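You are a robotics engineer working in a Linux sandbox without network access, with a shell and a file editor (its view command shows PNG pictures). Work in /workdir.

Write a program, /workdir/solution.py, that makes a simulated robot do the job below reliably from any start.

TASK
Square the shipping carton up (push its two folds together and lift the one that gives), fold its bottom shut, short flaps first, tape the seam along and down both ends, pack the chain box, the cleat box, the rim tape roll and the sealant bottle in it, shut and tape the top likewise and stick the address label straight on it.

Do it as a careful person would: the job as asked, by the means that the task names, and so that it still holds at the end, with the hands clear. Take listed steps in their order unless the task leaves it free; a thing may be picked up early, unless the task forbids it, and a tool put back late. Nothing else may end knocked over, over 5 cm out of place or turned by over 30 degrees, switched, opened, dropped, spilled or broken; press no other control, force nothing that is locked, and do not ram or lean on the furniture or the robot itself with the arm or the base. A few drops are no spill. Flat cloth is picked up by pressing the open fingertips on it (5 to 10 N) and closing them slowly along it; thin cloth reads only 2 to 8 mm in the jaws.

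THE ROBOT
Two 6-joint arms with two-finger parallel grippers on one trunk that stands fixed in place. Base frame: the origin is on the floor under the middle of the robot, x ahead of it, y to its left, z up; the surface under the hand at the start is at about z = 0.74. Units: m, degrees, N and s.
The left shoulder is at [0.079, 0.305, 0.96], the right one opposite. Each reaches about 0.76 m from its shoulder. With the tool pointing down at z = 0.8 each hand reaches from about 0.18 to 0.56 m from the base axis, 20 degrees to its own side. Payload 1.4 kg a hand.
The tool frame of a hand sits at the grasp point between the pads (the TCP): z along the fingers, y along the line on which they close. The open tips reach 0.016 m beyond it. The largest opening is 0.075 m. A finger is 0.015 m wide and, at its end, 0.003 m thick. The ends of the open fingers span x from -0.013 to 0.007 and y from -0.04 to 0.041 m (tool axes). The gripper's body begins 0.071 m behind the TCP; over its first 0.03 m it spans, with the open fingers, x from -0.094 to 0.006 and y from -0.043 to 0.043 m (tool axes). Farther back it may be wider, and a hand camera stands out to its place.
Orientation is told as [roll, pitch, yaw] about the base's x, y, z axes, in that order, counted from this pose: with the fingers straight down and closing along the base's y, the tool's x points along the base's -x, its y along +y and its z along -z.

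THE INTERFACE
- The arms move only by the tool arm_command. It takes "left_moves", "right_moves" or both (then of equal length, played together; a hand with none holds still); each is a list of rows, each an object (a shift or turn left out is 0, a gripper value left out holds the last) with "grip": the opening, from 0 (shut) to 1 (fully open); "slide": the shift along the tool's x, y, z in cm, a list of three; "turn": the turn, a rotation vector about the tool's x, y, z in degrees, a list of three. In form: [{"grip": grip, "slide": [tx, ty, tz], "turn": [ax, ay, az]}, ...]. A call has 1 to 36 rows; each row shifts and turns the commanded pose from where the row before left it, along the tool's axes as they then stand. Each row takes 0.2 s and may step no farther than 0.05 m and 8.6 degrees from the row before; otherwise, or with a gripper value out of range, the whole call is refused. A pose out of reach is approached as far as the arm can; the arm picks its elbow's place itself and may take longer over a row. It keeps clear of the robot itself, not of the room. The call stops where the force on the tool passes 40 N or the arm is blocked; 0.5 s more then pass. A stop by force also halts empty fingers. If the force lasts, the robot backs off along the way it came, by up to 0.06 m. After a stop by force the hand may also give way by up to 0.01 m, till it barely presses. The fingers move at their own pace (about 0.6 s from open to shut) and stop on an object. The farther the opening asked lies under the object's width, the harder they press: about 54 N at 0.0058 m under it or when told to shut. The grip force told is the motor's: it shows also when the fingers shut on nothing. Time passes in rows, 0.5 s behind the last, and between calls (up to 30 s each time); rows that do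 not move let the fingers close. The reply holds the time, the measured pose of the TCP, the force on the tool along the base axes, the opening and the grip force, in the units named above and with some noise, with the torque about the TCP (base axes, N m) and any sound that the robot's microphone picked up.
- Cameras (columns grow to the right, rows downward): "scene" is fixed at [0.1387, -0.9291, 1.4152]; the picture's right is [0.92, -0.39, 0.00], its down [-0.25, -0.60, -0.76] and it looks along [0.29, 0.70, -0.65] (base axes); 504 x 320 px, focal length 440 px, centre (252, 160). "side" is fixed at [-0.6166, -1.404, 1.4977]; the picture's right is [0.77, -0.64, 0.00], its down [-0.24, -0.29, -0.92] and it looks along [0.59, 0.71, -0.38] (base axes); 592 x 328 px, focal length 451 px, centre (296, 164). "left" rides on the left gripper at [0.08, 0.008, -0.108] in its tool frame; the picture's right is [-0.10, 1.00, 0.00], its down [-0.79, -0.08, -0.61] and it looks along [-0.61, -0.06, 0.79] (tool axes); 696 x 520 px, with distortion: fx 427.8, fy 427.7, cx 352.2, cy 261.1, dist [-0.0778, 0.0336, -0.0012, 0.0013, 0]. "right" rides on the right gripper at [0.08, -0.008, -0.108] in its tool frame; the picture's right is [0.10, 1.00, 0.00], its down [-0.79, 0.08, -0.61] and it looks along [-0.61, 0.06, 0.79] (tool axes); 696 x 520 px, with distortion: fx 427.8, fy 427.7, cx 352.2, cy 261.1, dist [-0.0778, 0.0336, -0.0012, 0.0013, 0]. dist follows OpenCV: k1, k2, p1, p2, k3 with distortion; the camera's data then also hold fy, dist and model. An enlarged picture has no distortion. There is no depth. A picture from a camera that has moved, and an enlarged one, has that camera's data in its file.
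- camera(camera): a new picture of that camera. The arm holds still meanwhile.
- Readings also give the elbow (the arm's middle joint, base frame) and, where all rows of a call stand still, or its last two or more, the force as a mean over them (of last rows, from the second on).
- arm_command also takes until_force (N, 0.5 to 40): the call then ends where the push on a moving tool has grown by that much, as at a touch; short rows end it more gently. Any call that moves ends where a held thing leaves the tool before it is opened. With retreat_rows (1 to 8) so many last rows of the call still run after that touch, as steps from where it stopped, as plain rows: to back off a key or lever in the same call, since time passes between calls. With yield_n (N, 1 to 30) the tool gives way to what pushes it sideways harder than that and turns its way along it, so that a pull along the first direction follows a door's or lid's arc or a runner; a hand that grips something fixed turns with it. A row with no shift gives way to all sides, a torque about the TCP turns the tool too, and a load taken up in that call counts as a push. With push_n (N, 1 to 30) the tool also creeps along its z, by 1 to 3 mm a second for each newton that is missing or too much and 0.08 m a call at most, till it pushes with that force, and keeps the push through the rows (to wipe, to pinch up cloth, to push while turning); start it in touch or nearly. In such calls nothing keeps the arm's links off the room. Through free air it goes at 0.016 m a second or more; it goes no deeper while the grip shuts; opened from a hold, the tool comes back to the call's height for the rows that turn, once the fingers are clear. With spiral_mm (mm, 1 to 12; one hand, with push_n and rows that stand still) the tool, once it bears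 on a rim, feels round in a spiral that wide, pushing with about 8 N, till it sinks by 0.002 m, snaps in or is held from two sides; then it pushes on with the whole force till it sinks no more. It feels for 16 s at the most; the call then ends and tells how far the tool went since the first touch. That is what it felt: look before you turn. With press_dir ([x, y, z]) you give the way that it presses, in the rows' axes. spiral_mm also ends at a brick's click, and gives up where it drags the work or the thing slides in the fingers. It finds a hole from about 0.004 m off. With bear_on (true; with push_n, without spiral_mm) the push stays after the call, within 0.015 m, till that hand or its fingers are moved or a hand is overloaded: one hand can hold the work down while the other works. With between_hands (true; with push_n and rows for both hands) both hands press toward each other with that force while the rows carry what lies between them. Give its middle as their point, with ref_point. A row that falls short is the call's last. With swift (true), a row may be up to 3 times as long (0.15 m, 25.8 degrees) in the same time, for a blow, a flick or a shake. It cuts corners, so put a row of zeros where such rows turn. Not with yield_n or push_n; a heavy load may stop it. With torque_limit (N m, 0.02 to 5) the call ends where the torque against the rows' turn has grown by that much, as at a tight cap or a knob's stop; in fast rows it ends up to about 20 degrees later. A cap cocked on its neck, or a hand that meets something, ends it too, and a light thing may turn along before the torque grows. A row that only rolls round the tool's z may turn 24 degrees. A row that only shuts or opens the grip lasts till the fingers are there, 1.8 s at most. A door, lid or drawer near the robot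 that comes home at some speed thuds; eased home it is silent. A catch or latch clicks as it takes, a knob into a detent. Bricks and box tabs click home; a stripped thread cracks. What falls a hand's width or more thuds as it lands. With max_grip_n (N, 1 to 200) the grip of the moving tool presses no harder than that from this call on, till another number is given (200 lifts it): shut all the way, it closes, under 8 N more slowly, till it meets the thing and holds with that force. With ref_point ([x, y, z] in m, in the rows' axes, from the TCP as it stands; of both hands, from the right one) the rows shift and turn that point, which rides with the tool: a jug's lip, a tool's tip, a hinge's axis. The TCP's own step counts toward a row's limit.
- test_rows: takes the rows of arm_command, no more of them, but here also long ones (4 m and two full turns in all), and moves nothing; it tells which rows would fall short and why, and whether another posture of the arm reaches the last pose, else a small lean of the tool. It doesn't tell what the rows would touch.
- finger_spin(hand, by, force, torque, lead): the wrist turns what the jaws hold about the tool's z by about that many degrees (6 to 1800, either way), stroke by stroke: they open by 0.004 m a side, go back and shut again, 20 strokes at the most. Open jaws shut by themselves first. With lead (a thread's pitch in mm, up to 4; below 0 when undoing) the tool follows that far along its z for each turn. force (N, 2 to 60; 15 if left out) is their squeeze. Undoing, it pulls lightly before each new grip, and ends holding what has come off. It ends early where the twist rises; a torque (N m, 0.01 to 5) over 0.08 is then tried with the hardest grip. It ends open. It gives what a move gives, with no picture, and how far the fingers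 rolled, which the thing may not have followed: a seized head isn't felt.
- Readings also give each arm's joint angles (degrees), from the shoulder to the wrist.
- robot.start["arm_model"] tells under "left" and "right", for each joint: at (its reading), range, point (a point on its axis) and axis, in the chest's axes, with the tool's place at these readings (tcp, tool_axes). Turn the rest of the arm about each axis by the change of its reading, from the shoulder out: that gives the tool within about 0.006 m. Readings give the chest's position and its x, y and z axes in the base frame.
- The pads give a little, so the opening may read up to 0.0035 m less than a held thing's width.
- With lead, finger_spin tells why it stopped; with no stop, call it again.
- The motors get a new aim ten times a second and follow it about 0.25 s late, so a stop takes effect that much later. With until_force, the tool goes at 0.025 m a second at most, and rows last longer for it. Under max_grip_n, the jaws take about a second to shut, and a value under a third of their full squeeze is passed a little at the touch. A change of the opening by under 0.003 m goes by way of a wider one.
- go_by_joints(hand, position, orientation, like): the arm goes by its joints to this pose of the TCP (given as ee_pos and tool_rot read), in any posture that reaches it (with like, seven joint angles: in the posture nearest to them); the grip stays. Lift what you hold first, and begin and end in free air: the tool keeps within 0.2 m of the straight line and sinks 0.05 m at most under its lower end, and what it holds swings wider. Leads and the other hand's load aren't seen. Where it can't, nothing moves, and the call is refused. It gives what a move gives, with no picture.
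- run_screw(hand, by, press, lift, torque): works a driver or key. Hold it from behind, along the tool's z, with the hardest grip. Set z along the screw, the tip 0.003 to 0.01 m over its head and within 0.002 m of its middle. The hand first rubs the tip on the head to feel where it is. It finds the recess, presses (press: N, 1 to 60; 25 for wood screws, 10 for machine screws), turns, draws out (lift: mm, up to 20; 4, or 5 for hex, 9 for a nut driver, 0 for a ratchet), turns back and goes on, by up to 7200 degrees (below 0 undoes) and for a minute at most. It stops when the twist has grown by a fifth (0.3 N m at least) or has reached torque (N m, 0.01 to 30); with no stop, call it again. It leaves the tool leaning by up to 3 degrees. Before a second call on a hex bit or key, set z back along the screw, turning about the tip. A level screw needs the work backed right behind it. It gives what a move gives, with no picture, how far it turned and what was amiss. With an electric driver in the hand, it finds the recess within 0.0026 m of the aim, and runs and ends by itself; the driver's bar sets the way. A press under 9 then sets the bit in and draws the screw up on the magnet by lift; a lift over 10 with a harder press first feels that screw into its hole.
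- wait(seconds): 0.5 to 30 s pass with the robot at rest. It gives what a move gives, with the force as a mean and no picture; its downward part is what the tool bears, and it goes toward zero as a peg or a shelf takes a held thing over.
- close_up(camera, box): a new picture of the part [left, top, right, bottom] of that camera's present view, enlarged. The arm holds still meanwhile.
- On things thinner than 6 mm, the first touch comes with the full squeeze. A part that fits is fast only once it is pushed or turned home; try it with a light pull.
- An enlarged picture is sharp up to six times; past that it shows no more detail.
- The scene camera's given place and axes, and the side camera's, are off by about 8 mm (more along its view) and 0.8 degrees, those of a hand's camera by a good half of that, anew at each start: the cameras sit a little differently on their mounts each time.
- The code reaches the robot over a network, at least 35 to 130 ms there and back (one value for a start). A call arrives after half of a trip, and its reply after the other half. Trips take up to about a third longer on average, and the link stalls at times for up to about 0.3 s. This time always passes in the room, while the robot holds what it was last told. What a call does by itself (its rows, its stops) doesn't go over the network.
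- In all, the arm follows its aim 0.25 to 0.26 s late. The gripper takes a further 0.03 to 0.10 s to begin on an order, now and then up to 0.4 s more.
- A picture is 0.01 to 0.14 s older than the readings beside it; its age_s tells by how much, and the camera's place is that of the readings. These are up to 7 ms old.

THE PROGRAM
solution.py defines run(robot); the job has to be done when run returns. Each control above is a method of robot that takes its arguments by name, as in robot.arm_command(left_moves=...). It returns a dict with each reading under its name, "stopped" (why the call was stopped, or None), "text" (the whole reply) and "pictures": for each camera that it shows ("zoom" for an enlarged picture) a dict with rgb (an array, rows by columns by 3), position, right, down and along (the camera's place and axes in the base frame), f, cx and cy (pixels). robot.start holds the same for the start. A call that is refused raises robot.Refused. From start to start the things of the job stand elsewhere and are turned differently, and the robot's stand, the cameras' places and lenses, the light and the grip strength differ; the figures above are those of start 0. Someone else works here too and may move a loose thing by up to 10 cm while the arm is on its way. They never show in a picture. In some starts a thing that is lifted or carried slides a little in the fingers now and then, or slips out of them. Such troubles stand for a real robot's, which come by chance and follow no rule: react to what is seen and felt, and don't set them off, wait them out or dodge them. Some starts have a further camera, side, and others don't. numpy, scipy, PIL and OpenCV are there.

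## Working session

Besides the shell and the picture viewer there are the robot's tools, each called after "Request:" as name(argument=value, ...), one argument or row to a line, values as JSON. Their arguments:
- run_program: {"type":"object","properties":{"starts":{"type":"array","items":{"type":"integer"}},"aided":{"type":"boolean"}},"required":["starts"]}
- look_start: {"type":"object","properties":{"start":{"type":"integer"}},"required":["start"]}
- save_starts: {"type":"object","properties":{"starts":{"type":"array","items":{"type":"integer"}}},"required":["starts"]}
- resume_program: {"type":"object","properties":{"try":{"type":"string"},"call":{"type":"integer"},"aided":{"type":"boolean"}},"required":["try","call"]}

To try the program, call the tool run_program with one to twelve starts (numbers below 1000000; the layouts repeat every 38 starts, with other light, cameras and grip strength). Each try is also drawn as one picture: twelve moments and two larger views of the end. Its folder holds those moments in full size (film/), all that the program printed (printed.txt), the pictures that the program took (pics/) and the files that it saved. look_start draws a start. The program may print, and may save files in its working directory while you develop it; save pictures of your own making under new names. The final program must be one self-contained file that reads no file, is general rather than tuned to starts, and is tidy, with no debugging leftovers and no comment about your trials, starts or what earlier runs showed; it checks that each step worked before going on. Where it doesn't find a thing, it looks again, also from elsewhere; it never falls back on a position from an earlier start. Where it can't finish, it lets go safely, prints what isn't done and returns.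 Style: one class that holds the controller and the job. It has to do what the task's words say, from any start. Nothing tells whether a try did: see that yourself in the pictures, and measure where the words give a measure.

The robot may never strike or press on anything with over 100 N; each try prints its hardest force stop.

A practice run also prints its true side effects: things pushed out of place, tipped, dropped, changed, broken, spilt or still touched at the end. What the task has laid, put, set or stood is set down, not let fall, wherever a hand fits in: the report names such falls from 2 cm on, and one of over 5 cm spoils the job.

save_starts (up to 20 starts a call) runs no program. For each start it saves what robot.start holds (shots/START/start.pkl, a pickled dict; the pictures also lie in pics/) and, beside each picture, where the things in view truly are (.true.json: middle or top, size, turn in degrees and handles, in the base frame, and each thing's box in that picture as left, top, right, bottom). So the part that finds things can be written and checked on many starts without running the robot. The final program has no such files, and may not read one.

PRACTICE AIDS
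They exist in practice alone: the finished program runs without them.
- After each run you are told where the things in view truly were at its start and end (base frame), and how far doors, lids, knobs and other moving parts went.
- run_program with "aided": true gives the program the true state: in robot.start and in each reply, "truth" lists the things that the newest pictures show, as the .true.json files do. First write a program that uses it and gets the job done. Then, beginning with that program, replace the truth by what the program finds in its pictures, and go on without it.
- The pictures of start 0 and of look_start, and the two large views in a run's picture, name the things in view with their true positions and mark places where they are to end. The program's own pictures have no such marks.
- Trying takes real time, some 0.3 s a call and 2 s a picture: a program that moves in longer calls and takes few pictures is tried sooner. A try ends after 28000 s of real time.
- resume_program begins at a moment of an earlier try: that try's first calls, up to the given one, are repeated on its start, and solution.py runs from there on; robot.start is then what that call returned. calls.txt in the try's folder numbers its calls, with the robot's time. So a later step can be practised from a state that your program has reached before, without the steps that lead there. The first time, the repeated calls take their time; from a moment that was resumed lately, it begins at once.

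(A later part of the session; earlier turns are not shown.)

```bash
cd /workdir; sed -n 1215,1600p job.py
```

```text
        self.look_at_carton()
        self.rest('right')
        for hand, backer in (HANDS, HANDS[::-1]):
            self.travel(hand, *self.on_flap(hand, True, 0, away=0.017)[:2], grip=0)
            self.travel(backer, *self.on_flap(backer, True, 0, away=0.017, radius=-0.012)[:2], grip=0)
            self.fold(True, [hand], 86)

    # ---- the goods ----

    @staticmethod
    def hold(name, pose, yaw, lean, offset=0., sideways=0):
        """Pose of the fingertips that hold one of the goods by its top."""
        half, _, depth = GOODS[name]
        depth += 0.01 * (abs(sin(sideways)) - max(sin(lean), 0))
        return np.r_[pose[:2], TABLE + 2 * half[2] - depth] + heading(yaw) * offset, tool(yaw, lean, sideways, 0)

    @staticmethod
    def yaws(name, pose):
        """The ways that the hand may be turned to take one of the goods."""
        half = GOODS[name][0]
        return range(0, 360, 15) if half[0] == half[1] else pose[3] + np.array([0, 180])

    def grasps(self, hand, name, pose, styles, boxes):
        """The best way for a hand to take one of the goods at a pose: its worth, its style, the jaws' opening and the hand's pose."""
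        options = []
        for play in (0.018, 0.01):
            opening = 2 * GOODS[name][0][1] + play
            body = hand_balls(opening)
            for style, yaw in itertools.product(styles, self.yaws(name, pose)):
                at, axes = self.hold(name, pose, yaw, *style)
                room = self.fit(hand, [(at, axes), (at + Z * 0.05, axes)], body, boxes)
                if room > -50:
                    room = min(room, 1000 * self.clutter_gap(self.balls(hand, self.solve(hand, at, axes)[0], body)) + 3)
                options.append((min(room, 6) + 200 * (play - 0.018) - abs(style[2]) / 10 - abs(style[0]) / 40, style, opening, (at, axes)))
        return max(options, key=lambda option: option[0])

    def packing_grasp(self, name, pose, boxes):
        return self.grasps('right', name, pose, [(PACKING[name][2], PACKING[name][4], 0)], boxes)

    def any_grasps(self, name):
        """The hands that can take one of the goods, each with its grasps, the best first."""
        boxes = self.obstacles(name)
        ways = [(hand, *self.grasps(hand, name, self.things[name], [(lean, 0, sideways) for sideways in (0, -15, 15, -30, 30)], boxes))
                for hand in HANDS for lean in (0, -15, 15, -30)]
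        return sorted(ways, key=lambda way: -way[1])

    def carry(self, hand, name, opening, take, put, over, fall):
        """Takes one of the goods at one pose and sets it down at another, coming in from over it."""
        half, weight, _ = GOODS[name]
        self.rest(HANDS[hand == 'left'])
        self.travel(hand, take[0] + Z * 0.05, take[1], grip=opening / SPAN)
        take = self.glance(name, hand)(*take)
        self.go(hand, take[0] + Z * 0.022, take[1], step=0.012)
        self.settle(hand)
        self.shift(hand, -Z * 0.022, step=0.008)
        self.grip(hand, 0, 25)
        if abs(self.opening(hand) - 2 * half[1] + 0.001) > 0.008:
            raise Trouble(f'the {name} is not in the jaws as it should be')
        balls = goods_balls(name, self.things[name])
        self.cargo[hand] = np.c_[TIP + (balls[:, :3] - take[0]) @ take[1], balls[:, 3]]
        self.load[hand] = weight, self.cargo[hand][:, :3].mean(0)
        pose = self.things.pop(name)
        try:
            self.go(hand, take[0] + Z * 0.06, step=0.015)
            self.travel(hand, put[0] + Z * over, put[1])
            self.settle(hand)
            self.shift(hand, -Z * (over - fall - 0.015), step=0.012)
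            self.settle(hand)
            self.shift(hand, -Z * 0.015, step=0.006)
        finally:
            point, axes = self.pose(hand)
            self.things[name] = np.r_[(point + axes @ (self.load[hand][1] - TIP))[:2], pose[2],
                                      pose[3] + azimuth(axes[:, 1]) - azimuth(take[1][:, 1]), pose[4:]]
            self.load[hand], self.cargo[hand] = (0, NONE), np.zeros((0, 4))
        self.move({hand: [self.goal[hand]]}, grip={hand: (self.opening(hand) + 0.009) / SPAN})
        self.go(hand, put[0] + Z * over, step=0.012)
        self.rest(hand)

    def set_aside(self, name, zones, worth):
        """Moves one of the goods to the free place outside the zones that is worth most."""
        boxes, height, places = self.obstacles(name), GOODS[name][0][2], []
        others = [part[1:] for part in boxes]
        for x, y, yaw in block(np.arange(self.front + 0.035, 0.6, 0.02), np.arange(-0.4, 0.5, 0.02), [0] if name in ROUND else range(0, 180, 30)):
            pose = np.array([x, y, TABLE + height, yaw, 0, 0])
            balls = goods_balls(name, pose)
            room = min(box_gaps(balls, others).min(), self.clutter_gap(balls))
            if room > 0.012 and balls[:, 0].min() > self.front + 0.005 and (not zones or box_gaps(balls, stack(zones)).min() > 0.008):
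                places.append((200 * min(room, 0.04) + worth(pose), pose))
        ways = self.any_grasps(name)
        for hand, ease, (lean, _, _), opening, take in ways:
            best = -np.inf, None
            for merit, pose in sorted(places, key=lambda place: -place[0]):
                if merit + 4 > best[0] and ease > min(0, ways[0][1] - 2):
                    room, _, _, put = self.grasps(hand, name, pose, [(lean, 0, 0)], boxes)
                    if room > 0 and not zones:
                        room = min(room, self.packing_grasp(name, pose, boxes)[0])
                    if room > 0:
                        best = max(best, (merit + room, put), key=lambda option: option[0])
            if best[1]:
                return self.carry(hand, name, opening, take, best[1], 0.06, 0.001)
        raise Trouble(f'there is no free place for the {name}')

    def clear(self):
        """Moves the goods that lie where the carton is to be worked on."""
        def zones(name):
            reach = 0.03 + 2 * GOODS[name][0][2] + abs(by) / 2
            return [(SPOT, turn(Z, SEAM), np.array([0.185, 0.15, 0.3])),
                    (flat[:3] + heading(flat[3]) * (GABLE + by) / 2, axes_of(flat), np.array([0.18 + reach, 0.135, 0.3]))]

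        flat = self.things['flat carton']
        by = self.best_shift(flat)
        for _ in range(2 * len(GOODS)):
            names = [name for name in GOODS if box_gaps(goods_balls(name, self.things[name]), stack(zones(name))).min() < 0]
            if not names:
                return
            name = max(names, key=lambda name: self.any_grasps(name)[0][1])
            start = self.look_for(name)
            self.set_aside(name, zones(name), lambda pose: 30 * min(np.linalg.norm(pose[:2] - HANDOVER[:2]), 0.12)
                           - 10 * np.linalg.norm(pose[:2] - start[:2]))
            self.look_for(name)
        raise Trouble('the table cannot be cleared')

    def pack(self, name):
        along, across, lean, camera, offset = PACKING[name]
        self.look_at_carton()
        for _ in range(3):
            worth, _, opening, take = self.packing_grasp(name, self.look_for(name), self.obstacles(name))
            if worth > -1:
                break
            self.set_aside(name, [], lambda pose: -10 * np.linalg.norm(pose[:2] - HANDOVER[:2]))
        else:
            raise Trouble(f'the right hand cannot get at the {name}')
        top, seam = self.carton
        place = top + heading(seam) * along + heading(seam - 90) * across - heading(seam + camera) * offset
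        at, axes = self.hold(name, place, seam + camera, lean, offset)
        self.carry('right', name, opening, take, (at + Z * 0.008, axes), 0.185, 0.004 if name == 'sealant bottle' else 0.028)
        del self.things[name]

    # ---- the tape gun ----

    def gun_grasp(self, pose):
        """The hand's pose on the handle of the lying gun; the jaws turn the gun by what the wrist falls short of."""
        for extra in (0, 4, 8, 12, 16, 20, 24):
            at, axes = pose[:3] + turn(Z, pose[3]) @ GUN_GRASP, turn(Z, pose[3] + extra) @ GUN_HOLD
            if self.margin('right', [(at, axes), (at - axes[:, 2] * 0.08, axes)]) > 6:
                break
        return at, axes

    def take_gun(self):
        lying = self.look_for('tape gun')
        if self.gun_home is None:
            self.gun_home = lying
        self.work_with('right', NONE)
        at, axes = self.gun_grasp(np.r_[lying[:2], TABLE + 0.029, lying[3:]])
        self.travel('right', at - axes[:, 2] * 0.08, axes, grip=1)
        at, axes = self.glance('tape gun', 'right')(at, axes)
        self.go('right', at - axes[:, 2] * 0.03, axes, step=0.015)
        self.settle('right')
        self.shift('right', axes[:, 2] * 0.03, step=0.01)
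        self.grip('right', 0)
        if abs(self.opening('right') - 0.021) > 0.006:
            raise Trouble('the tape gun is not in the jaws as it should be')
        del self.things['tape gun']
        self.load['right'] = 4.5, (X * 0.02 - GUN_GRASP) @ GUN_HOLD
        self.cargo['right'] = np.c_[(GUN_BALLS[:, :3] - GUN_GRASP) @ GUN_HOLD, GUN_BALLS[:, 3]]
        self.work_with('right', (ROLLER - GUN_GRASP) @ GUN_HOLD)
        self.go('right', self.goal['right'][0] + Z * 0.1, step=0.015)

    def gun_at(self, along, up, tilt, force=NONE):
        """Pose of the roller over the seam, from the middle of the carton's top; the handle leads by tilt."""
        top, seam = self.carton
        way = heading(seam)
        x, y = -Z * cos(tilt) - way * sin(tilt), Z * sin(tilt) - way * cos(tilt)
        return top + Z * up + way * along, np.column_stack([x, y, cross(x, y)]) @ GUN_HOLD, force

    def put_gun_back(self):
        self.work_with('right', NONE)
        at, axes = self.gun_grasp(np.r_[self.gun_home[:2], TABLE + 0.029, self.gun_home[3:]])
        self.travel('right', at + Z * 0.07, axes)
        self.go('right', at + Z * 0.015, step=0.01)
        self.go('right', at, step=0.005)
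        self.load['right'], self.cargo['right'] = (0, NONE), np.zeros((0, 4))
        self.things['tape gun'] = self.gun_home
        self.go('right', at)
        self.grip('right', 1)
        self.shift('right', -axes[:, 2] * 0.08)
        self.work_with('right', TIP)

    def hold_down(self):
        """Presses both long flaps shut with the open fingers of the left hand, near the far end of the seam."""
        top, seam = self.carton
        at, axes = top + Z * 0.008 + heading(seam) * 0.065, tool(seam, -40, 0, 0)
        self.travel('left', at + Z * 0.07, axes, grip=0.7)
        self.move({'left': [(at + Z * up, axes, -Z * force) for up, force in ((0.03, 0), (0.016, 5), (0.008, 9), (0, 14))]}, step=0.005)
        if self.pose('left')[0][2] > at[2] + 0.012:
            raise Trouble('the long flaps do not lie flat')
        self.things['carton'][11:] = 90

    def brace(self):
        """Holds the shut carton down with a fingertip of the left hand, beside the seam."""
        top, seam = self.carton
        at, axes = top + Z * 0.009 + heading(seam - 90) * 0.056, tool(seam, -37, -37, 0)
        self.travel('left', at + Z * 0.025, axes, grip=0)
        self.move({'left': [(at, axes), (at, axes, -Z * 14)]}, step=0.006)

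    def lift_off(self, hand):
        at, axes = self.pose(hand)
        self.move({hand: [(at, axes), (at + Z * 0.035, axes)]}, step=0.01)

    def tape(self):
        """Tapes the seam from half way up the near end to half way down the far end, while the left hand holds the carton."""
        def roll(along, up, tilt, forward=0, down=0):
            """Leads the roller on, and learns from where it gets to where the carton's face is and how the arm strays."""
            at, axes, force = self.gun_at(along, up, tilt, way * forward - Z * down)
            self.go('right', at + offset, axes, force, step=0.004)
            miss = self.pose('right')[0] - at - offset
            if np.linalg.norm(miss) > 0.025:
                raise Trouble('the tape gun is caught')
            if bool(forward) != bool(down):
                offset[:] += unit(force) * np.clip(miss @ unit(force), -0.008, 0.008) - aside * 0.6 * ((miss + offset) @ aside)
            if 'snap' in self.heard and tilt > 0 and up > -0.05:
                raise Trouble('the tape has torn')

        gaping = min(self.look_at_carton()[11:]) < 80
        way, aside, offset = heading(self.carton[1]), heading(self.carton[1] - 90), np.zeros(3)
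        end, over = LONG + BOARD / 2 + ROLLER_RADIUS, BOARD / 2 + ROLLER_RADIUS
        self.take_gun()
        (self.hold_down if gaping else self.brace)()
        self.travel('right', *self.gun_at(-end - 0.025, -0.05, 15)[:2])
        self.heard = ''
        for stage in ((-end - 0.003, -0.05, 15), (-end, -0.05, 15, 5), (-end, -0.045, 15, 5), (-end, -0.003, 15, 5), (-end, over, 15, 2, 0.1),
                      (-0.1, over, 15, 1, 6), (-0.09, over, 15, 0, 7), (-0.065, over, 15, 0, 7), (-0.03, over, 15, 0, 7)):
            roll(*stage)
        if 'rip' not in self.heard:
            raise Trouble('the tape has not stuck')
        if gaping:
            self.lift_off('left')
            self.brace()
        for stage in ((0, over, 22, 0, 7), (0.035, over, 30, 0, 7), (0.07, over, 41, 0, 7), (0.1, over, 50, 0, 7), (0.112, over - 0.002, 50, 0.5, 3),
                      (end + 0.008, 0.004, 50)):
            roll(*stage)
        self.settle('right')
        for stage in ((end + 0.006, -0.006, 50), (end, -0.006, 50, -5), (end, -0.015, 50, -5), (end, -0.035, 50, -5), (end, -0.055, 50, -5)):
            roll(*stage)
        for tilt in (35, 27, 20):
            if 'snap' not in self.heard:
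                roll(end, -0.055, tilt, -4)
        self.go('right', *self.gun_at(end + 0.04, -0.04, 25), step=0.008)
        self.lift_off('left')
        self.rest('left')
        self.put_gun_back()
        self.check_tape()

    def check_tape(self):
        """Makes sure that the tape, which is redder than the board beside it, shows along the seam and on both ends."""
        self.things['carton'][11:] = 90
        top, seam = self.carton
        strip = np.array([[along, 0, 0.002] for along in np.linspace(-0.085, 0.085, 12)]
                         + [[side * (LONG + 0.002), 0, -down] for side in (-1, 1) for down in (0.015, 0.028)])
        normals = np.array([Z] * 12 + [-X, -X, X, X]) @ turn(Z, seam).T
        points, views = top + strip @ turn(Z, seam).T, []
        for hand, leg in (('right', slice(12, 14)), ('left', slice(14, 16))):
            views += self.peer(hand, np.vstack([points[:12:5], *[points[leg] + normals[leg] * 0.004] * 5]), views)
        views += self.overviews(solids('carton', self.things['carton'])[0])
        self.find('carton', views, [self.things['carton']], 0.03, 6)
        top, seam = self.carton
        points, redder, seen = top + strip @ turn(Z, seam).T, 0, 0
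        for view in views:
            place = self.camera_place(view)
            spots = pixels(view, place, points[:, None] + np.outer((0, -0.052, 0.052), heading(seam - 90)))
            rays = place[0] - points
            facing = ((rays * normals).sum(1) > 0.25 * np.linalg.norm(rays, axis=1)) & (sample(view.free, spots) > 250).all(1)
            red = sample(cv2.blur(view.tint[0].astype(np.float32), (3, 3)), spots)
            redder, seen = redder + facing * (red[:, 0] - red[:, 1:].mean(1)), seen + facing
        if (redder < 0.06 * seen).any():
            raise Trouble('the tape does not cover the seam and both ends')

    # ---- the label ----

    def label(self):
        """Peels the label off by its loose end, lays it along the seam on one flap and presses it on."""
        def pinch(way, pitch, side):
            return frame(way * cos(pitch) - Z * sin(pitch), cross(way, Z) * side)

        def ways(pitch, side):
            peel, lay = pinch(ahead, pitch, side), pinch(-way, pitch, side)
            return ([(fed[:3] - ahead * back + Z * up, peel) for back, up in PEELING],
                    [(place + way * along + Z * up, lay) for along, up in LAYING])

        self.look_at_carton()
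        fed = self.look_for('address label', swing=60)
        top, seam = self.carton
        ahead, way = heading(fed[3] + 90), heading(seam)
        place = top + Z * 0.0015 + heading(seam - 90) * 0.037
        body, boxes = self.body('left', 0.03), self.obstacles('address label', 'carton')
        peel, lay = max((ways(pitch, side) for pitch in (35, 42, 28, 49) for side in (1, -1)),
                        key=lambda poses: min(self.fit('left', sum(poses, []), body, boxes), 4))
        self.travel('left', *peel[0], grip=0.4)
        shifted = self.glance('address label', 'left')
        peel = [shifted(*pose) for pose in peel]
        self.go('left', *peel[1], step=0.008)
        self.settle('left')
        self.shift('left', peel[2][0] - peel[1][0], step=0.005)
        self.grip('left', 0)
        self.move({'left': peel[3:]}, step=0.005)
        self.cargo['left'] = np.array([[*(TIP + Z * 0.03), 0.045], [*(TIP + Z * 0.06), 0.045]])
        self.travel('left', *lay[0])
        self.cargo['left'] = np.zeros((0, 4))
        self.settle('left')
        self.move({'left': [(*pose, self.goal['left'][2]) for pose in lay[1:]]}, step=0.004)
        dabbing = tool(seam, 25, 18, 150)
        self.travel('right', place - way * 0.005 + Z * 0.03, dabbing, grip=0)
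        self.move({'right': [(place - way * 0.005 + Z * 0.003, dabbing), (place - way * 0.005, dabbing, -Z * 5)]}, step=0.005)
        self.grip('left', 0.12)
        self.shift('left', way * 0.025 + Z * 0.008, step=0.004)
        self.shift('left', way * 0.04 + Z * 0.04, step=0.01)
        self.rest('left')
        for along, across in block((0, 0.042, -0.042), (-0.022, 0.022), [0])[:, :2]:
            at = place + way * along + heading(seam - 90) * across
            self.move({'right': [(self.goal['right'][0] + Z * 0.015, dabbing), (at + Z * 0.015, dabbing), (at, dabbing),
                                 (at, dabbing, -Z * 6)]}, step=0.006)
            self.call('wait', seconds=0.5)
        self.go('right', at + Z * 0.04, step=0.01)
        stuck = self.look_for('loose label', [np.r_[place, seam + 90, 0, 0]], 30)
        if abs(wrap(stuck[3] - seam - 90, 180)) > 8:
            raise Trouble('the label is askew')

    # ---- the job ----

    def let_go(self):
        """Eases off, puts down what the hands hold and takes them away."""
        self.move({hand: [self.pose(hand)] for hand in HANDS}, step=0.01)
        for hand in HANDS:
            if self.load[hand][0] > 4 and self.opening(hand) > 0.01:
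                self.shift(hand, Z * 0.02, step=0.01)
                self.rest('left')
                self.put_gun_back()
            self.load[hand], self.cargo[hand] = (0, NONE), np.zeros((0, 4))
            self.work_with(hand, TIP)
            if self.reading[hand + '_grasp_force'] > 3 and self.opening(hand) > 0.001:
                self.grip(hand, self.opening(hand) / SPAN + 0.2)
            for by in (-self.goal[hand][1][:, 2] * 0.04, Z * 0.04, Z * 0.04):
                if self.margin(hand, [(self.goal[hand][0] + by, self.goal[hand][1])]) > 2:
                    self.shift(hand, by, step=0.015)
        for hand in HANDS:
            self.rest(hand)

    def steps(self):
        return [('look over the table', self.survey), ('make room', self.clear), ('square the carton up', self.square),
                ('stand it on its head', self.stand_up), ('fold the short bottom flaps', self.fold_short_flaps),
                ('fold the long bottom flaps', self.fold_long_flaps), ('tape the bottom', self.tape),
                ('lay the carton down', self.lay_down), ('stand it on its bottom', self.stand_up),
                *((f'pack the {name}', functools.partial(self.pack, name)) for name in GOODS),
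                ('fold the short top flaps', self.fold_short_flaps), ('fold the long top flaps', self.fold_long_flaps),
                ('tape the top', self.tape), ('stick the label on', self.label)]

    def attempt(self, title, step):
        """Tries a step a few times; tells whether it is done."""
        for self.failures in range(4):
            try:
                step()
                return True
            except Trouble as trouble:
                print(f'Trying to {title}: {trouble}')
            with contextlib.suppress(Trouble):
                self.let_go()
        return False

    def run(self):
        steps = self.steps()
        while steps and self.attempt(*steps[0]):
            steps.pop(0)
        for hand in HANDS:
            with contextlib.suppress(Trouble):
                self.rest(hand)
        print('Not done: ' + ', '.join(title for title, _ in steps) if steps else 'The carton is packed, taped and labelled.')


def run(robot):
    Packer(robot).run()
```

```bash
cd /workdir; cat dev.py; cat tmp/dry.py; cat ed.py; cat L.sh
```

```text
"""practice wrapper: logging, truth, resume"""
import os; os.environ['OMP_NUM_THREADS']=os.environ['OPENBLAS_NUM_THREADS']='1'
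import sys,time,pickle,traceback,copy; sys.path.insert(0,'/workdir')
from job import *
import job
cv2.setNumThreads(1)
np.set_printoptions(precision=3,suppress=True,linewidth=200)
_log=open('log.txt','w')
_tr=open('trace.txt','w')
def trace(*a): _tr.write(' '.join(str(x) for x in a)+'\n'); _tr.flush()
def log(*a): _log.write(' '.join(str(x) for x in a)+'\n'); _log.flush(); trace(*a)
job.print=log
def loads(path):
    out=[]
    with open(path,'rb') as f:
        while True:
            try: out.append(pickle.load(f))
            except EOFError: return out
def dump(name,x):
    with open(name,'ab') as f: pickle.dump(x,f)
mm=lambda v:np.round(np.asarray(v)*1000).astype(int).tolist()
class Dev(Packer):
    loud=(); first=0; last=99; tries=4
    def __init__(s,robot,resume=None,**kw):
        s.truth={}; s.now={}; s.n=0; s.index=0; s.step=''
        super().__init__(robot)
        if resume:
            name,s.first=resume; f=s.first; s.__dict__.update(pickle.load(open(f'/workdir/runs/{name}/state{f}.pkl','rb'))); s.first=f
            log('resumed',s.t,robot.start.get('t'))
        s.t0=time.time(); s.__dict__.update(kw); s.take(robot.start); pickle.dump(robot.start,open('start.pkl','wb'))
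    def take(s,r):
        if 'truth' in r:
            s.now={t['name'].replace('shipping carton ',''):t for t in r['truth']}; s.truth.update(s.now)
    def call(s,control,**kw):
        r=super().call(control,**kw); s.n+=1; s.take(r)
        if control=='go_by_joints': log('   resync',kw['hand'],r.get('stopped'))
        return r
    def steps(s): s.index=s.first; return super().steps()[s.first:s.last+1]
    def attempt(s,title,step):
        s.t=s.reading['t']; s.step=title
        pickle.dump({k:v for k,v in s.__dict__.items() if k not in('robot','reading','now','loud','last','tries','fits')},open(f'state{s.index}.pkl','wb'))
        log('== %d %s [call %d, t %.0f, real %.0f, cpu %.0f]'%(s.index,title,s.n,s.t,time.time()-s.t0,time.process_time())); count=[0]
        def wrapped():
            count[0]+=1
            if count[0]>s.tries: raise SystemExit
            try: step()
            except Trouble as e: log('   !! TROUBLE',[f'{f.name}:{f.lineno}' for f in traceback.extract_tb(e.__traceback__) if 'job.py' in f.filename]); s.report('at',HANDS); s.angles(); raise
        ok=super().attempt(title,wrapped); s.angles(); s.index+=1
        if s.index>s.last: s.t=s.reading['t']; pickle.dump({k:v for k,v in s.__dict__.items() if k not in('robot','reading','now','loud','last','tries','fits')},open(f'state{s.index}.pkl','wb')); log('== end call',s.n)
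        return ok
    def let_go(s):
        try: super().let_go()
        except Trouble as e: log('   !! LET_GO',e,[f'{f.name}:{f.lineno}' for f in traceback.extract_tb(e.__traceback__) if 'job.py' in f.filename]); raise
    def run(s):
        try: super().run()
        except SystemExit: log('gave up')
        except Exception: log(traceback.format_exc())
        import resource; log('finished t %.0f real %.0f cpu %.0f mem %d'%(s.reading['t'],time.time()-s.t0,time.process_time(),resource.getrusage(0).ru_maxrss//1024))
    def line(s,tag,hands):
        t='   [%d] %s'%(s.n,tag)
        for h in hands:
            p,R=s.pose(h); g=s.goal[h]
            t+=' |%s %s e%s a%.0f F%s'%(h[0],mm(p),mm(p-g[0]),np.linalg.norm(turn_between(R,g[1])),np.round(s.felt(h)).astype(int).tolist())+(' w%.0f'%(s.opening(h)*1000) if s.opening(h)>.0005 else '')
        for l in s.reading.get('text','').split('\n'):
            if l and not l.startswith(('t:','left_','right_','chest','left joints','right joints','stops so far','stopped in')): t+=' // '+l[:90]
        return t.replace(', ',' ')
    def report(s,tag,hands): log(s.line(tag,hands))
    def move(s,ways,*a,**kw):
        super().move(ways,*a,**kw); f=sys._getframe(1); names=[]
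        while f.f_code.co_name in('go','shift','travel','move','settle','roll','rest','push','<listcomp>'): names.append(f.f_code.co_name); f=f.f_back
        fn=f.f_code.co_name
        if 'rest' in names or fn=='peer': return
        if fn=='tape' and s.load['right'][0]>4 and 'right' in ways: return s.gun()
        g=lambda *ks:' '+' '.join('%s%.0f'%(k[0],s.now[k]['now']) for k in ks if k in s.now)
        end='top' if s.index>8 else 'bottom'
        trace(s.line(fn+':%d'%f.f_lineno,ways)+(g('right wall') if fn=='open_up' else g(*[k+' '+end+' flap' for k in('left','right','back','front')]) if fn in('fold','hold_down') else ''))
    def angles(s):
        t=' '.join('%s=%.0f'%(k[0]+k.split()[1][0].upper(),v['now']) for k,v in sorted(s.now.items(),key=lambda a:a[0].split()[1:]+a[0].split()[:1]) if 'now' in v and k.split()[0] in('left','right','front','back'))
        c=s.now.get('shipping carton'); log('       ',t,c and (mm(c['centre']),c['yaw'],c['tilt']))
    def view_of(s,camera,picture):
        v=super().view_of(camera,picture); v.n=s.n
        if s.n: dump('views.pkl',(s.n,camera,{k:x for k,x in picture.items() if k!='rgb'},{k:x for k,x in s.reading.items() if k not in('pictures','truth')}))
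        return v
    def refine(s,*a,**k):
        r=super().refine(*a,**k); s.fits=getattr(s,'fits',[])[-11:]+[r]
        f=sys._getframe(1).f_code.co_name
        if f in('glance','check_unmoved','check'):
            s.note(a[0],a[3],[a[1]],()); s.show(f,r,len(a[3]))
        return r
    offset=NONE
    def versus(s,name,pose):
        t=s.truth.get({'tape gun':'red tape gun','flat carton':'shipping carton','carton':'shipping carton','loose label':'address label'}.get(name,name))
        if not t: return ''
        if name=='carton':
            A=axes_of(pose); d=min((pose[:3]+A@(k*SHORT*(Y*cos(pose[7])+X*sin(pose[7]))+Z*(pose[6]+WALL/2)+Y*pose[8]/2)-t['centre'] for k in(1,-1)),key=np.linalg.norm)
        else: d=pose[:3]-t['centre']
        return 'err %s %.1f'%(mm(d-s.offset),0 if name in ROUND else wrap(pose[3]-t['yaw'],180))+(' tilt %s'%t['tilt'] if t.get('tilt') and name!='carton' else '')
    def note(s,name,views,guesses,a):
        dump('finds.pkl',dict(n=s.n,name=name,views=[(v.n,v.camera) for v in views],guesses=guesses,args=a,things=copy.deepcopy(s.things),errors=dict(s.errors),mount=s.mount,fixtures=s.fixtures,truth=s.truth))
    def show(s,tag,f,n):
        pose=f.pose
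        log(('   [%d] %s %s %dv %.2f/%d u%.1f %s %.0f %s %s'%(s.n,tag,f.name,n,f.share,f.visible,1000*f.unsure,mm(pose[:3]),pose[3],np.round(pose[7:]*np.r_[1,1000,1,1,1,1]).astype(int).tolist() if f.name=='carton' else '',s.versus(f.name,pose))).replace(', ',' '))
    def find(s,name,views,guesses,*a):
        s.fits=[]; s.note(name,views,guesses,a); ok=super().find(name,views,guesses,*a)
        s.show('found' if ok else 'MISSED',max(s.fits,key=lambda f:f.share-(f.unsure>.003)),len(views)); s.fits=[]
        return ok
    def calibrate(s,*a):
        f=super().calibrate(*a); s.show('calib',f,len(a[1])); return f
    def recalibrate(s,*a):
        super().recalibrate(*a)
        if 'shipping carton' in s.truth: s.offset=(s.things['flat carton'][:3]-s.truth['shipping carton']['centre'])*[1,1,0]
        log('   recalib',mm(s.offset),*[np.round(s.errors[h][[0,1,2,3,4,5,12,13,14]],1).tolist() for h in HANDS]); log('   ',*[k.split()[-2 if 'box' in k else -1]+s.versus(k,p)[3:].replace(', ',' ') for k,p in s.things.items()])
    def map_table(s,v):
        super().map_table(v); log('   front %.3f'%s.front); cv2.imwrite('bare.png',np.clip(s.bare[::-1,::-1]*4000,0,255).astype(np.uint8))
    def carry(s,hand,name,opening,take,put,*a):
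        log('   carry',hand,name,mm(take[0]),'->',mm(put[0]),'open',mm(opening)); super().carry(hand,name,opening,take,put,*a)
    def true_roller(s):
        g=s.now.get('red tape gun')
        if not g: return None
        c=np.array(g['centre']); h=np.array(g['handles'][0]); G0=s.pose('right')[1]@GUN_HOLD.T
        gz=G0[:,2]; v=h-c; v=unit(v-gz*(v@gz)); gx=turn(gz,-np.degrees(np.arctan2(.017,.09)))@-v
        return c+np.column_stack([gx,cross(gz,gx),gz])@ROLLER+s.offset
    def gun(s):
        r=s.true_roller(); top,seam=s.carton; f=lambda p:mm([(p-top)@heading(seam),(p-top)@heading(seam-90),p[2]-top[2]]); F=s.felt('right')
        trace(('   [%d] roller goal %s read %s true %s F %s %s'%(s.n,f(s.goal['right'][0]),f(s.pose('right')[0]),None if r is None else f(r),np.round([F@heading(seam),F@heading(seam-90),F[2]]).astype(int).tolist(),''.join(l[6:] for l in s.reading['text'].split('\n') if 'heard' in l))).replace(', ',' '))
    def check_tape(s):
        def tracer(f,ev,arg):
            if f.f_code.co_name!='check_tape' or 'job.py' not in f.f_code.co_filename: return None
            if ev=='return' and 'seen' in f.f_locals: L=f.f_locals; log('   tape',np.round(100*L['redder']/np.maximum(L['seen'],1)).astype(int),L['seen'])
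            return tracer
        sys.settrace(tracer)
        try: super().check_tape()
        finally: sys.settrace(None)
    def hold_down(s):
        s.picture('right'); super().hold_down()
from off import *
import job,traceback
SC=pickle.load(open('tmp/scene.pkl','rb'))
def shift_of(st):
    g=SC[st]['gun']; d=np.round((g[:2]-[.505,-.58])/.05)*.05
    return np.r_[{16:(0,0),24:(-.05,-.05)}.get(st,d),0]
class Dry(Packer):
    def __init__(s,st):
        S=pickle.load(open(f'shots/{st}/start.pkl','rb')); s.st=st
        super().__init__(SimpleNamespace(start=S,Refused=ValueError)); s.reading=dict(S); s.notes={}; s.title=''; s.carries=[]; s.rows=0; s.wid=None
        s.lenses={c:s.view_of(c,S['pictures'][c]) for c in HANDS}
    def call(s,control,**kw):
        s.heard+='rip'
        for h in HANDS:
            p,R=s.goal[h][:2]; s.reading[h+'_ee_pos']=p-R@s.point[h]; s.reading[h+'_tool_rot']=Rotation.from_matrix(R@DOWN).as_euler('xyz',degrees=True)
            for r in kw.get(h+'_moves',[]):
                if 'grip' in r: s.reading[h+'_grip_width']=max(r['grip']*.075,s.wid or 0); assert 0<=r['grip']<=1,r
        s.rows+=max(len(kw.get(h+'_moves',[])) for h in HANDS)+2.5
        s.reading['stopped']=None; s.reading['text']=''; return s.reading
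    def grip(s,h,o,*a):
        f=sys._getframe(1); s.wid={'carry':lambda:2*f.f_locals['half'][1],'take_gun':lambda:.021}.get(f.f_code.co_name,lambda:0)()
        super().grip(h,o,*a); s.wid=None
    def note(s,k,v,lim):
        if v<lim and v<s.notes.get((s.title,k),99): s.notes[s.title,k]=v
    def aim(s,h,p,R,F):
        q,m=s.solve(h,p,R); s.note(h[0]+"J%d"%(1+np.minimum(q-LOW,HIGH-q).argmin()),m,2)
        L,b=s.levers(h,q); s.note(h[0]+'trail',-np.abs(np.degrees((L@F+b)/STIFFNESS)).max(),-13.5)
        balls=s.balls(h,q,s.body(h))
        for k,pose in s.things.items():
            if 'carton' in k or k==s.target: continue
            s.note(h[0]+'-'+k.split()[-1 if 'tape' in k else 0],box_gaps(balls,stack(bounds(k,pose))).min()*1000,2)
        return super().aim(h,p,R,F)
    target=None
    def picture(s,h): return SimpleNamespace(camera=h,joints=s.joints(h))
    def overviews(s,p): return []
    def find(s,name,views,guesses,*a):
        s.things[name]=guesses[0].copy(); s.target=name
        if name=='carton':
            for k,pose in s.things.items():
                if k!='carton':
                    cs=solids('carton',guesses[0])[0]; cs=np.vstack([cs,(cs[:,None]+cs[None]).reshape(-1,3)/2])
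                    s.note('carton-'+k,box_gaps(np.insert(cs,3,0,axis=1),stack(bounds(k,pose))).min()*1000,12)
        return True
    def check_unmoved(s,n): pass
    def check_tape(s): pass
    def glance(s,n,h): return lambda p,R:(p,R)
    def nudge(s,f,by): s.carries.append('nudge%+.2f'%by); super().nudge(f,by)
    def joints(s,h): return inverse(h,*s.read_pose(h))[0]
    def put_gun_back(s): s.target='tape gun'; super().put_gun_back()
    def carry(s,h,name,o,take,put,over,fall):
        s.target=name; s.carries.append(h[0]+name[:2]+('' if over>.1 else '(%.2f,%.2f)'%tuple(put[0][:2]))); super().carry(h,name,o,take,put,over,fall)
    def survey(s):
        T=things(s.st); d=shift_of(s.st); c=T['shipping carton']
        s.things={'flat carton':np.r_[c['centre'][:2],TABLE,c['yaw'],0,0,2],'card':np.r_[d+[.6825,-.24,TABLE],0,-60,0],'tape gun':SC[s.st]['gun']}
        for k in (*GOODS,'address label'): s.things[k]=np.r_[T[k]['centre'],T[k]['yaw'],0,0]
        s.fixtures+=bounds('card',s.things['card']+np.r_[Y*.72,NONE]); s.front=.25+d[0]
        cells=block(np.arange(0,1,CELL),np.arange(-.8,.8,CELL),[TABLE]).reshape(200,-1,3)-d
        bad=((abs(cells[...,0]-.5)<.055)&(abs(cells[...,1]-.345)<.065))|((cells[...,1]>.43)&(cells[...,0]>.42))
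        s.bare=cv2.distanceTransform((~bad).astype(np.uint8),cv2.DIST_L2,5)*CELL
        f=s.things['flat carton']; u,v=heading(f[3]),heading(f[3]+90); gaps=[]
        for th in (90,135):
            pts=np.array([f[:3]-u*.105+v*b+(u*cos(th)+Z*sin(th))*a for a in np.linspace(0,.15,16) for b in np.linspace(-.128,.128,15)])
            gaps.append(box_gaps(np.insert(pts,3,0,axis=1),stack(bounds('address label',s.things['address label']))).min()*1000)
    last=99
    def steps(s): return super().steps()[:s.last+1]
    def attempt(s,title,step):
        s.title=''.join(w[0] for w in title.split()) if len(title)>16 else title
        try: step(); return True
        except Trouble as e: s.notes[s.title,str(e)+str([f.lineno for f in traceback.extract_tb(e.__traceback__)[1:]])]=0; return False
if __name__=='__main__':
    job.print=lambda *a:None; Dry.last=int(sys.argv.pop(1))
    for st in map(int,sys.argv[1:]):
        t=time.time(); D=Dry(st); D.run()
        print(st,'%.0fs cpu %.0fs sim'%(time.time()-t,D.rows*.2),' '.join(D.carries),'|','; '.join('%s:%s %.0f'%(*k,v) for k,v in D.notes.items()),flush=True)
"""edit helper: from ed import *; rep(a,b); save()"""
s=open('/workdir/job.py').read()
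def rep(a,b,count=1):
    global s
    assert s.count(a)>=1,'missing: '+a
    assert count==0 or s.count(a)==count,'%d times: %s'%(s.count(a),a)
    s=s.replace(a,b)
def between(a,b):
    i=s.index(a); return s[i:s.index(b,i)]
def swap(a,b,new): rep(between(a,b),new)
def save(): compile(s,'job.py','exec'); open('/workdir/job.py','w').write(s)
#!/bin/bash
# L.sh run-number [start] [grep pattern] [width]
cd /workdir; for d in runs/$1_start${2:-*}; do echo "## $d"; grep -E "${3:-.}" $d/${F:-log}.txt | cut -c1-${4:-170}; done
```

```bash
cd /workdir; grep -h -i "left the" runs/06[6-8]*/log.txt | cut -c1-260 | head -8; cat tmp/fit4.py; ./L.sh 068 '*' 'TROUBLE|Trying|Not done' 150 | head -70
```

```text
Trying to pack the chain box: the arms stopped: stopped in row 1 (right hand): the held thing left the tool; the commanded pose is now the measured one
   resync right stopped (right hand): the held thing left the tool; the commanded pose is now the measured one
Trying to make room: the arms stopped: stopped in row 4 (left hand): the held thing left the tool; the commanded pose is now the measured one
Trying to make room: the arms stopped: stopped in row 3 (left hand): the held thing left the tool; the commanded pose is now the measured one
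Trying to make room: the arms stopped: stopped in row 4 (left hand): the held thing left the tool; the commanded pose is now the measured one
Trying to tape the bottom: the arms stopped: stopped in row 7 (right hand): the held thing left the tool; the commanded pose is now the measured one
import sys; sys.argv=['x','n','.05','.06','8','()']
src=open('/workdir/tmp/fit3.py').read().split('name,h,w=')[0]; exec(src)
for name,al,ac,h,w,c0,smax in(('chain',-43,12,.029,.06,180,8),('chain',-43,12,.029,.06,180,12),('chain',-40,15,.029,.06,180,12),('cleat',74,12,.04,.055,-10,8),('cleat',74,18,.04,.055,-10,8),('cleat',74,25,.04,.055,-10,10),('cleat',42,15,.04,.055,-10,8),('cleat',42,25,.038,.055,-10,10),('roll',-6,12,.058,.066,180,8),('roll',-8,12,.058,.066,180,8),('roll',-6,12,.062,.066,180,8),('roll',-6,0,.062,.066,180,8),('bottle',-5,-50,.06,.03,100,4),('bottle',0,-48,.06,.03,100,4),('bottle',12,-45,.06,.03,100,4),('bottle',-5,-50,.056,.046,100,4)):
    body=hand_balls(w); r=differential_evolution(lambda v:-clear([al,ac,*v],h,body),[(0,32),(-smax,smax),(c0-25,c0+25)],maxiter=30,popsize=10,seed=1,polish=False,tol=0)
    print(name,al,ac,h,round(-r.fun*1e3,1),np.round(r.x))
## runs/068_start15
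   !! TROUBLE ['square:1109', 'open_up:1056', 'travel:612', 'move:497', 'command:503']
Trying to square the carton up: the arms stopped: out of reach
   !! TROUBLE ['square:1102', 'look_for:887', 'peer:853', 'travel:612', 'move:497', 'command:503']
Trying to square the carton up: the arms stopped: out of reach
   !! TROUBLE ['square:1109', 'open_up:1056', 'travel:612', 'move:497', 'command:503']
Trying to square the carton up: the arms stopped: out of reach
## runs/068_start16
   !! TROUBLE ['square:1109', 'open_up:1082']
Trying to square the carton up: the carton does not open
   !! TROUBLE ['square:1109', 'open_up:1076']
Trying to square the carton up: a fingertip has slipped over its fold
   !! TROUBLE ['fold_short_flaps:1212', 'fold:1196']
Trying to fold the short top flaps: a flap does not give
   !! TROUBLE ['fold_short_flaps:1212', 'fold:1196']
Trying to fold the short top flaps: a flap does not give
   !! TROUBLE ['fold_short_flaps:1212', 'fold:1196']
Trying to fold the short top flaps: a flap does not give
## runs/068_start23
   !! TROUBLE ['square:1109', 'open_up:1058', 'move:497', 'command:503']
Trying to square the carton up: the arms stopped: stopped in row 7 (left hand): the force on the tool passed its limit at 40 N (the readings are from 
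   !! TROUBLE ['square:1109', 'open_up:1076']
Trying to square the carton up: a fingertip has slipped over its fold
   !! TROUBLE ['tape:1447', 'roll:1432']
Trying to tape the top: the tape gun is caught
   !! TROUBLE ['tape:1447', 'roll:1432']
Trying to tape the top: the tape gun is caught
   !! TROUBLE ['tape:1447', 'roll:1432']
Trying to tape the top: the tape gun is caught
## runs/068_start24
   !! TROUBLE ['square:1109', 'open_up:1058', 'move:497', 'command:503']
Trying to square the carton up: the arms stopped: stopped in row 7 (left hand): the force on the tool passed its limit at 40 N (the readings are from 
   !! TROUBLE ['square:1109', 'open_up:1082']
Trying to square the carton up: the carton does not open
   !! TROUBLE ['tape:1458', 'roll:1432']
Trying to tape the bottom: the tape gun is caught
   !! TROUBLE ['tape:1447', 'roll:1436']
Trying to tape the bottom: the tape has torn
   !! TROUBLE ['tape:1458', 'roll:1432']
Trying to tape the bottom: the tape gun is caught
## runs/068_start28
   !! TROUBLE ['clear:1332', 'set_aside:1314', 'carry:1266', 'glance:899']
Trying to make room: the chain box is not where it was
   !! TROUBLE ['tape:1447', 'roll:1432']
Trying to tape the bottom: the tape gun is caught
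## runs/068_start29
   !! TROUBLE ['clear:1332', 'set_aside:1314', 'carry:1278', 'go:518', 'move:497', 'command:503']
Trying to make room: the arms stopped: stopped in row 4 (left hand): the held thing left the tool; the commanded pose is now the measured one
   !! TROUBLE ['square:1109', 'open_up:1058', 'move:497', 'command:503']
Trying to square the carton up: the arms stopped: stopped in row 7 (left hand): the force on the tool passed its limit at 40 N (the readings are from 
   !! TROUBLE ['stand_up:1136', 'travel:608']
Trying to stand it on its head: the right arm cannot reach far enough
   !! TROUBLE ['stand_up:1136', 'travel:608']
Trying to stand it on its head: the right arm cannot reach far enough
   !! TROUBLE ['stand_up:1136', 'travel:608']
Trying to stand it on its head: the right arm cannot reach far enough
## runs/068_start31
   !! TROUBLE ['pack:1350', 'carry:1266', 'glance:899']
Trying to pack the chain box: the chain box is not where it was
## runs/068_start4
   !! TROUBLE ['clear:1332', 'set_aside:1314', 'carry:1279', 'travel:612', 'move:497', 'command:503']
Trying to make room: the arms stopped: stopped in row 3 (left hand): the held thing left the tool; the commanded pose is now the measured one
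   !! TROUBLE ['clear:1332', 'set_aside:1314', 'carry:1281', 'shift:522', 'go:518', 'move:497', 'command:503']
Trying to make room: the arms stopped: stopped in row 4 (left hand): the held thing left the tool; the commanded pose is now the measured one
   !! TROUBLE ['square:1109', 'open_up:1076']
Trying to square the carton up: a fingertip has slipped over its fold
   !! TROUBLE ['tape:1458', 'roll:1432']
Trying to tape the bottom: the tape gun is caught
   !! TROUBLE ['tape:1458', 'roll:1432']
Trying to tape the bottom: the tape gun is caught
```

```bash
cd /workdir; grep -n "== 6" runs/068_start31/log.txt; awk '/== 6/,/== 7/' runs/068_start31/trace.txt | cut -c1-150
```

```text
40:== 6 tape the bottom [call 237, t 528, real 528, cpu 51]
== 6 tape the bottom [call 237, t 528, real 528, cpu 51]
   [245] found carton 4v 0.93/568 u0.3 [394 -151 737] 136 [1 0 92 92 52 53] err [4 -1 -4] 1.2
   [251] found tape gun 3v 0.86/219 u0.4 [457 -623 769] 10  err [1 2 0] 0.4
   [253] take_gun:1369 |r [360 -662 844] e[1 -2 3] a1 F[0 0 0] w75
   [254] glance tape gun 1v 1.00/99 u0.6 [458 -626 770] 10  err [1 -1 1] 0.3
   [255] take_gun:1371 |r [380 -659 801] e[0 0 4] a0 F[1 0 -1] w75
   [256] take_gun:1372 |r [381 -658 796] e[1 0 0] a0 F[1 0 -1] w75
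   [257] take_gun:1373 |r [392 -655 771] e[0 0 2] a0 F[1 0 -1] w75
   [259] take_gun:1381 |r [606 -636 869] e[1 -1 0] a0 F[0 0 0] w22
   [263] hold_down:1407 |l [342 -103 1003] e[-6 3 4] a0 F[1 -1 -2] w53 l92 r93 b53 f53
   [264] hold_down:1408 |l [342 -104 935] e[-6 2 6] a1 F[2 -2 -17] w52 l92 r93 b90 f90
   [266] roller goal [-143 0 -50] read [-148 4 -46] true [-145 2 -44] F [0 0 0] 
   [267] roller goal [-122 0 -50] read [-125 2 -46] true [-124 1 -44] F [0 0 0] 
   [268] roller goal [-119 0 -50] read [-120 2 -43] true [-117 2 -42] F [5 1 -2] 
   [269] roller goal [-120 -1 -45] read [-120 0 -42] true [-118 0 -40] F [5 1 -1]  rip
   [270] roller goal [-120 -1 -3] read [-119 -5 -3] true [-116 -5 -1] F [5 1 -1]  rip rip
   [271] roller goal [-119 2 13] read [-96 5 12] true [-95 5 14] F [1 0 -1] 
   [272] roller goal [-100 2 13] read [-89 4 15] true [-87 3 15] F [0 1 -7]  rip
   [273] roller goal [-90 2 13] read [-89 4 15] true [-86 4 14] F [0 0 -7] 
   [274] roller goal [-65 -1 15] read [-75 -2 15] true [-71 -2 14] F [1 0 -6]  rip
   [275] roller goal [-30 0 15] read [-41 -2 15] true [-39 -3 14] F [1 0 -6]  rip
   [276] lift_off:1422 |l [336 -102 966] e[-5 3 -3] a1 F[0 0 0] w53
   [278] brace:1417 |l [426 -108 959] e[-7 2 4] a0 F[0 0 -1]
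   [279] brace:1418 |l [425 -111 932] e[-8 0 2] a1 F[0 0 -14]
   [280] roller goal [0 1 15] read [-8 -1 15] true [-5 -1 14] F [0 0 -7]  rip
   [281] roller goal [35 2 15] read [25 -4 15] true [28 -4 14] F [1 -1 -6]  rip
   [282] roller goal [70 4 15] read [61 -5 13] true [62 -5 14] F [0 0 -6]  rip
   [283] roller goal [100 7 13] read [89 -1 12] true [92 -1 13] F [2 -1 -5]  rip
   [284] roller goal [112 8 10] read [126 14 -3] true [129 14 -2] F [1 -2 0]  rip
   [285] roller goal [126 8 2] read [128 11 3] true [130 10 5] F [0 -1 0] 
   [286] roller goal [126 8 2] read [127 9 3] true [130 8 3] F [1 -1 1] 
   [287] roller goal [124 8 -8] read [128 10 -5] true [130 9 -4] F [-1 1 0] 
   [288] roller goal [118 8 -8] read [116 12 6] true [121 8 2] F [-6 0 -2]  rip
   [289] roller goal [116 0 -17] read [117 8 -8] true [121 4 -12] F [-5 -1 -1]  rip
   [290] roller goal [117 -5 -37] read [118 2 -30] true [122 -2 -34] F [-4 -2 0]  rip
   [291] roller goal [118 -6 -57] read [118 1 -50] true [122 -3 -54] F [-4 -2 0]  rip
   [292] roller goal [118 -7 -57] read [121 0 -51] true [126 -3 -52] F [-4 0 -1]  snap
   [293] roller goal [159 0 -40] read [161 4 -37] true [166 4 -35] F [0 0 -1] 
   [294] lift_off:1422 |l [419 -109 966] e[-7 1 -2] a1 F[0 0 0]
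   [298] put_gun_back:1393 |r [395 -654 848] e[3 -2 9] a1 F[0 0 -1] w22
   [299] put_gun_back:1394 |r [394 -654 792] e[2 -2 8] a1 F[0 0 -1] w22
   [300] put_gun_back:1395 |r [394 -654 778] e[3 -2 9] a1 F[0 0 -1] w22
   [301] put_gun_back:1398 |r [390 -653 771] e[-1 -1 2] a1 F[0 0 0] w22
   [303] put_gun_back:1400 |r [361 -659 838] e[2 1 -3] a1 F[-1 0 2] w75
   [310] found carton 4v 0.87/411 u0.3 [395 -151 739] 136 [2 1 92 92 91 86] err [3 1 -2] 0.2
   tape [25 25 25 25 24 23 21 28 28 28 27 28  0  0 22 22] [2 2 2 2 2 2 2 1 1 1 1 1 0 0 1 1]
        bB=90 fB=90 lB=92 rB=93 fT=1 rT=-0 bW=92 lW=88 rW=88 ([340, -207, 869], -44.0, 90)
== 7 lay the carton down [call 310, t 681, real 683, cpu 56]
```

```bash
cd /workdir; awk '/== 2/,0' runs/068_start15/trace.txt | cut -c1-330 | head -20; tail -12 runs/068_start15/calls.txt | cut -c1-300
```

```text
== 2 square the carton up [call 93, t 227, real 298, cpu 42]
   [99] found flat carton 4v 0.98/710 u0.2 [467 -181 741] -61  err [0 1 -1] 0.2
   [101] nudge:1031 |r [595 -409 776] e[-1 2 2] a1 F[1 0 -1]
   [102] nudge:1032 |r [599 -411 749] e[3 0 5] a0 F[0 0 -1]
   [103] nudge:1033 |r [596 -411 745] e[0 0 1] a0 F[0 0 -1]
   [104] nudge:1034 |r [562 -361 764] e[-5 -2 -10] a1 F[0 0 1]
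   [111] found flat carton 4v 0.94/813 u0.2 [444 -133 741] -63  err [-1 -1 -1] 0.3
   !! TROUBLE ['square:1109', 'open_up:1056', 'travel:612', 'move:497', 'command:503']
   [114] at |l [431 23 759] e[0 0 0] a0 F[-1 0 1] |r [310 -30 961] e[0 0 0] a0 F[0 -1 0] w75
        fB=0 lB=0 bT=0 fT=0 lT=0 rT=-0 bW=178 lW=2 ([450, -129, 742], -63.0, 0)
Trying to square the carton up: the arms stopped: out of reach
   [115] let_go:1546 |l [435 26 760] e[4 3 1] a2 F[-1 0 0] |r [310 -28 962] e[0 2 1] a1 F[0 -1 0] w75
   [116] let_go:1558 |l [417 40 788] e[6 5 -4] a2 F[-4 1 5]
   [117] let_go:1558 |l [412 40 827] e[2 6 -5] a2 F[-3 0 2]
   !! LET_GO the arms stopped: out of reach ['let_go:1558', 'shift:522', 'go:518', 'move:497', 'command:503']
   !! TROUBLE ['square:1102', 'look_for:887', 'peer:853', 'travel:612', 'move:497', 'command:503']
   [121] at |l [413 40 830] e[0 0 0] a0 F[-1 0 1] |r [310 -28 961] e[0 0 0] a0 F[0 0 1] w75
        fB=0 lB=0 bT=0 fT=0 lT=0 bW=178 lW=2 ([450, -129, 742], -63.0, 0)
Trying to square the carton up: the arms stopped: out of reach
   [122] let_go:1546 |l [413 41 831] e[0 1 1] a0 F[0 0 0] |r [309 -28 961] e[0 0 0] a0 F[0 0 0] w75
129 293.3 s arm_command
130 294.1 s go_by_joints
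131 294.3 s camera
132 294.5 s close_up
133 294.6 s close_up
134 296.5 s arm_command
135 300.4 s arm_command
136 302.0 s wait
137 302.8 s arm_command
138 304.1 s arm_command
139 304.9 s arm_command
140 306.5 s wait
```

```bash
cd /workdir; grep -h -B4 "left the tool" runs/06[5-8]*/log.txt | grep -E "carry |Trying|resync" | cut -c1-130; echo; grep -h "   carry" runs/06[5-8]*/log.txt | awk '{print $3,$4}' | sort | uniq -c; grep -l "slid" runs/06[5-8]*/*.txt | head
```

```text
Trying to pack the chain box: the arms stopped: stopped in row 1 (right hand): the held thing left the tool; the commanded pose is
   resync right stopped (right hand): the held thing left the tool; the commanded pose is now the measured one
Trying to make room: the arms stopped: stopped in row 4 (left hand): the held thing left the tool; the commanded pose is now the m
Trying to make room: the arms stopped: stopped in row 3 (left hand): the held thing left the tool; the commanded pose is now the m
Trying to make room: the arms stopped: stopped in row 4 (left hand): the held thing left the tool; the commanded pose is now the m
Trying to tape the bottom: the arms stopped: stopped in row 7 (right hand): the held thing left the tool; the commanded pose is no

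     23 chain box
     24 cleat box
     25 rim tape
     25 sealant bottle
```

```bash
cd /workdir; for d in runs/06[5-8]*; do awk -v d=$d '/   carry/{c=$0} /left the tool/{print d, substr(c,1,70), "|", substr($0,1,60)}' $d/log.txt; done
```

```text
runs/066_start37    carry right chain box [344, 31, 757] -> [402, -118, 765] open 60 | Trying to pack the chain box: the arms stopped: stopped in r
runs/068_start28    carry left chain box [380, -23, 754] -> [370, 380, 754] open 68 |    resync right stopped (right hand): the held thing left th
runs/068_start29    carry left cleat box [518, 49, 753] -> [545, 100, 753] open 63 | Trying to make room: the arms stopped: stopped in row 4 (lef
runs/068_start4    carry left chain box [423, 86, 754] -> [440, 120, 754] open 68 | Trying to make room: the arms stopped: stopped in row 3 (lef
runs/068_start4    carry left chain box [420, 87, 754] -> [440, 120, 754] open 68 | Trying to make room: the arms stopped: stopped in row 4 (lef
runs/068_start4    carry right cleat box [453, -71, 753] -> [280, 260, 753] open 63 | Trying to tape the bottom: the arms stopped: stopped in row 
```

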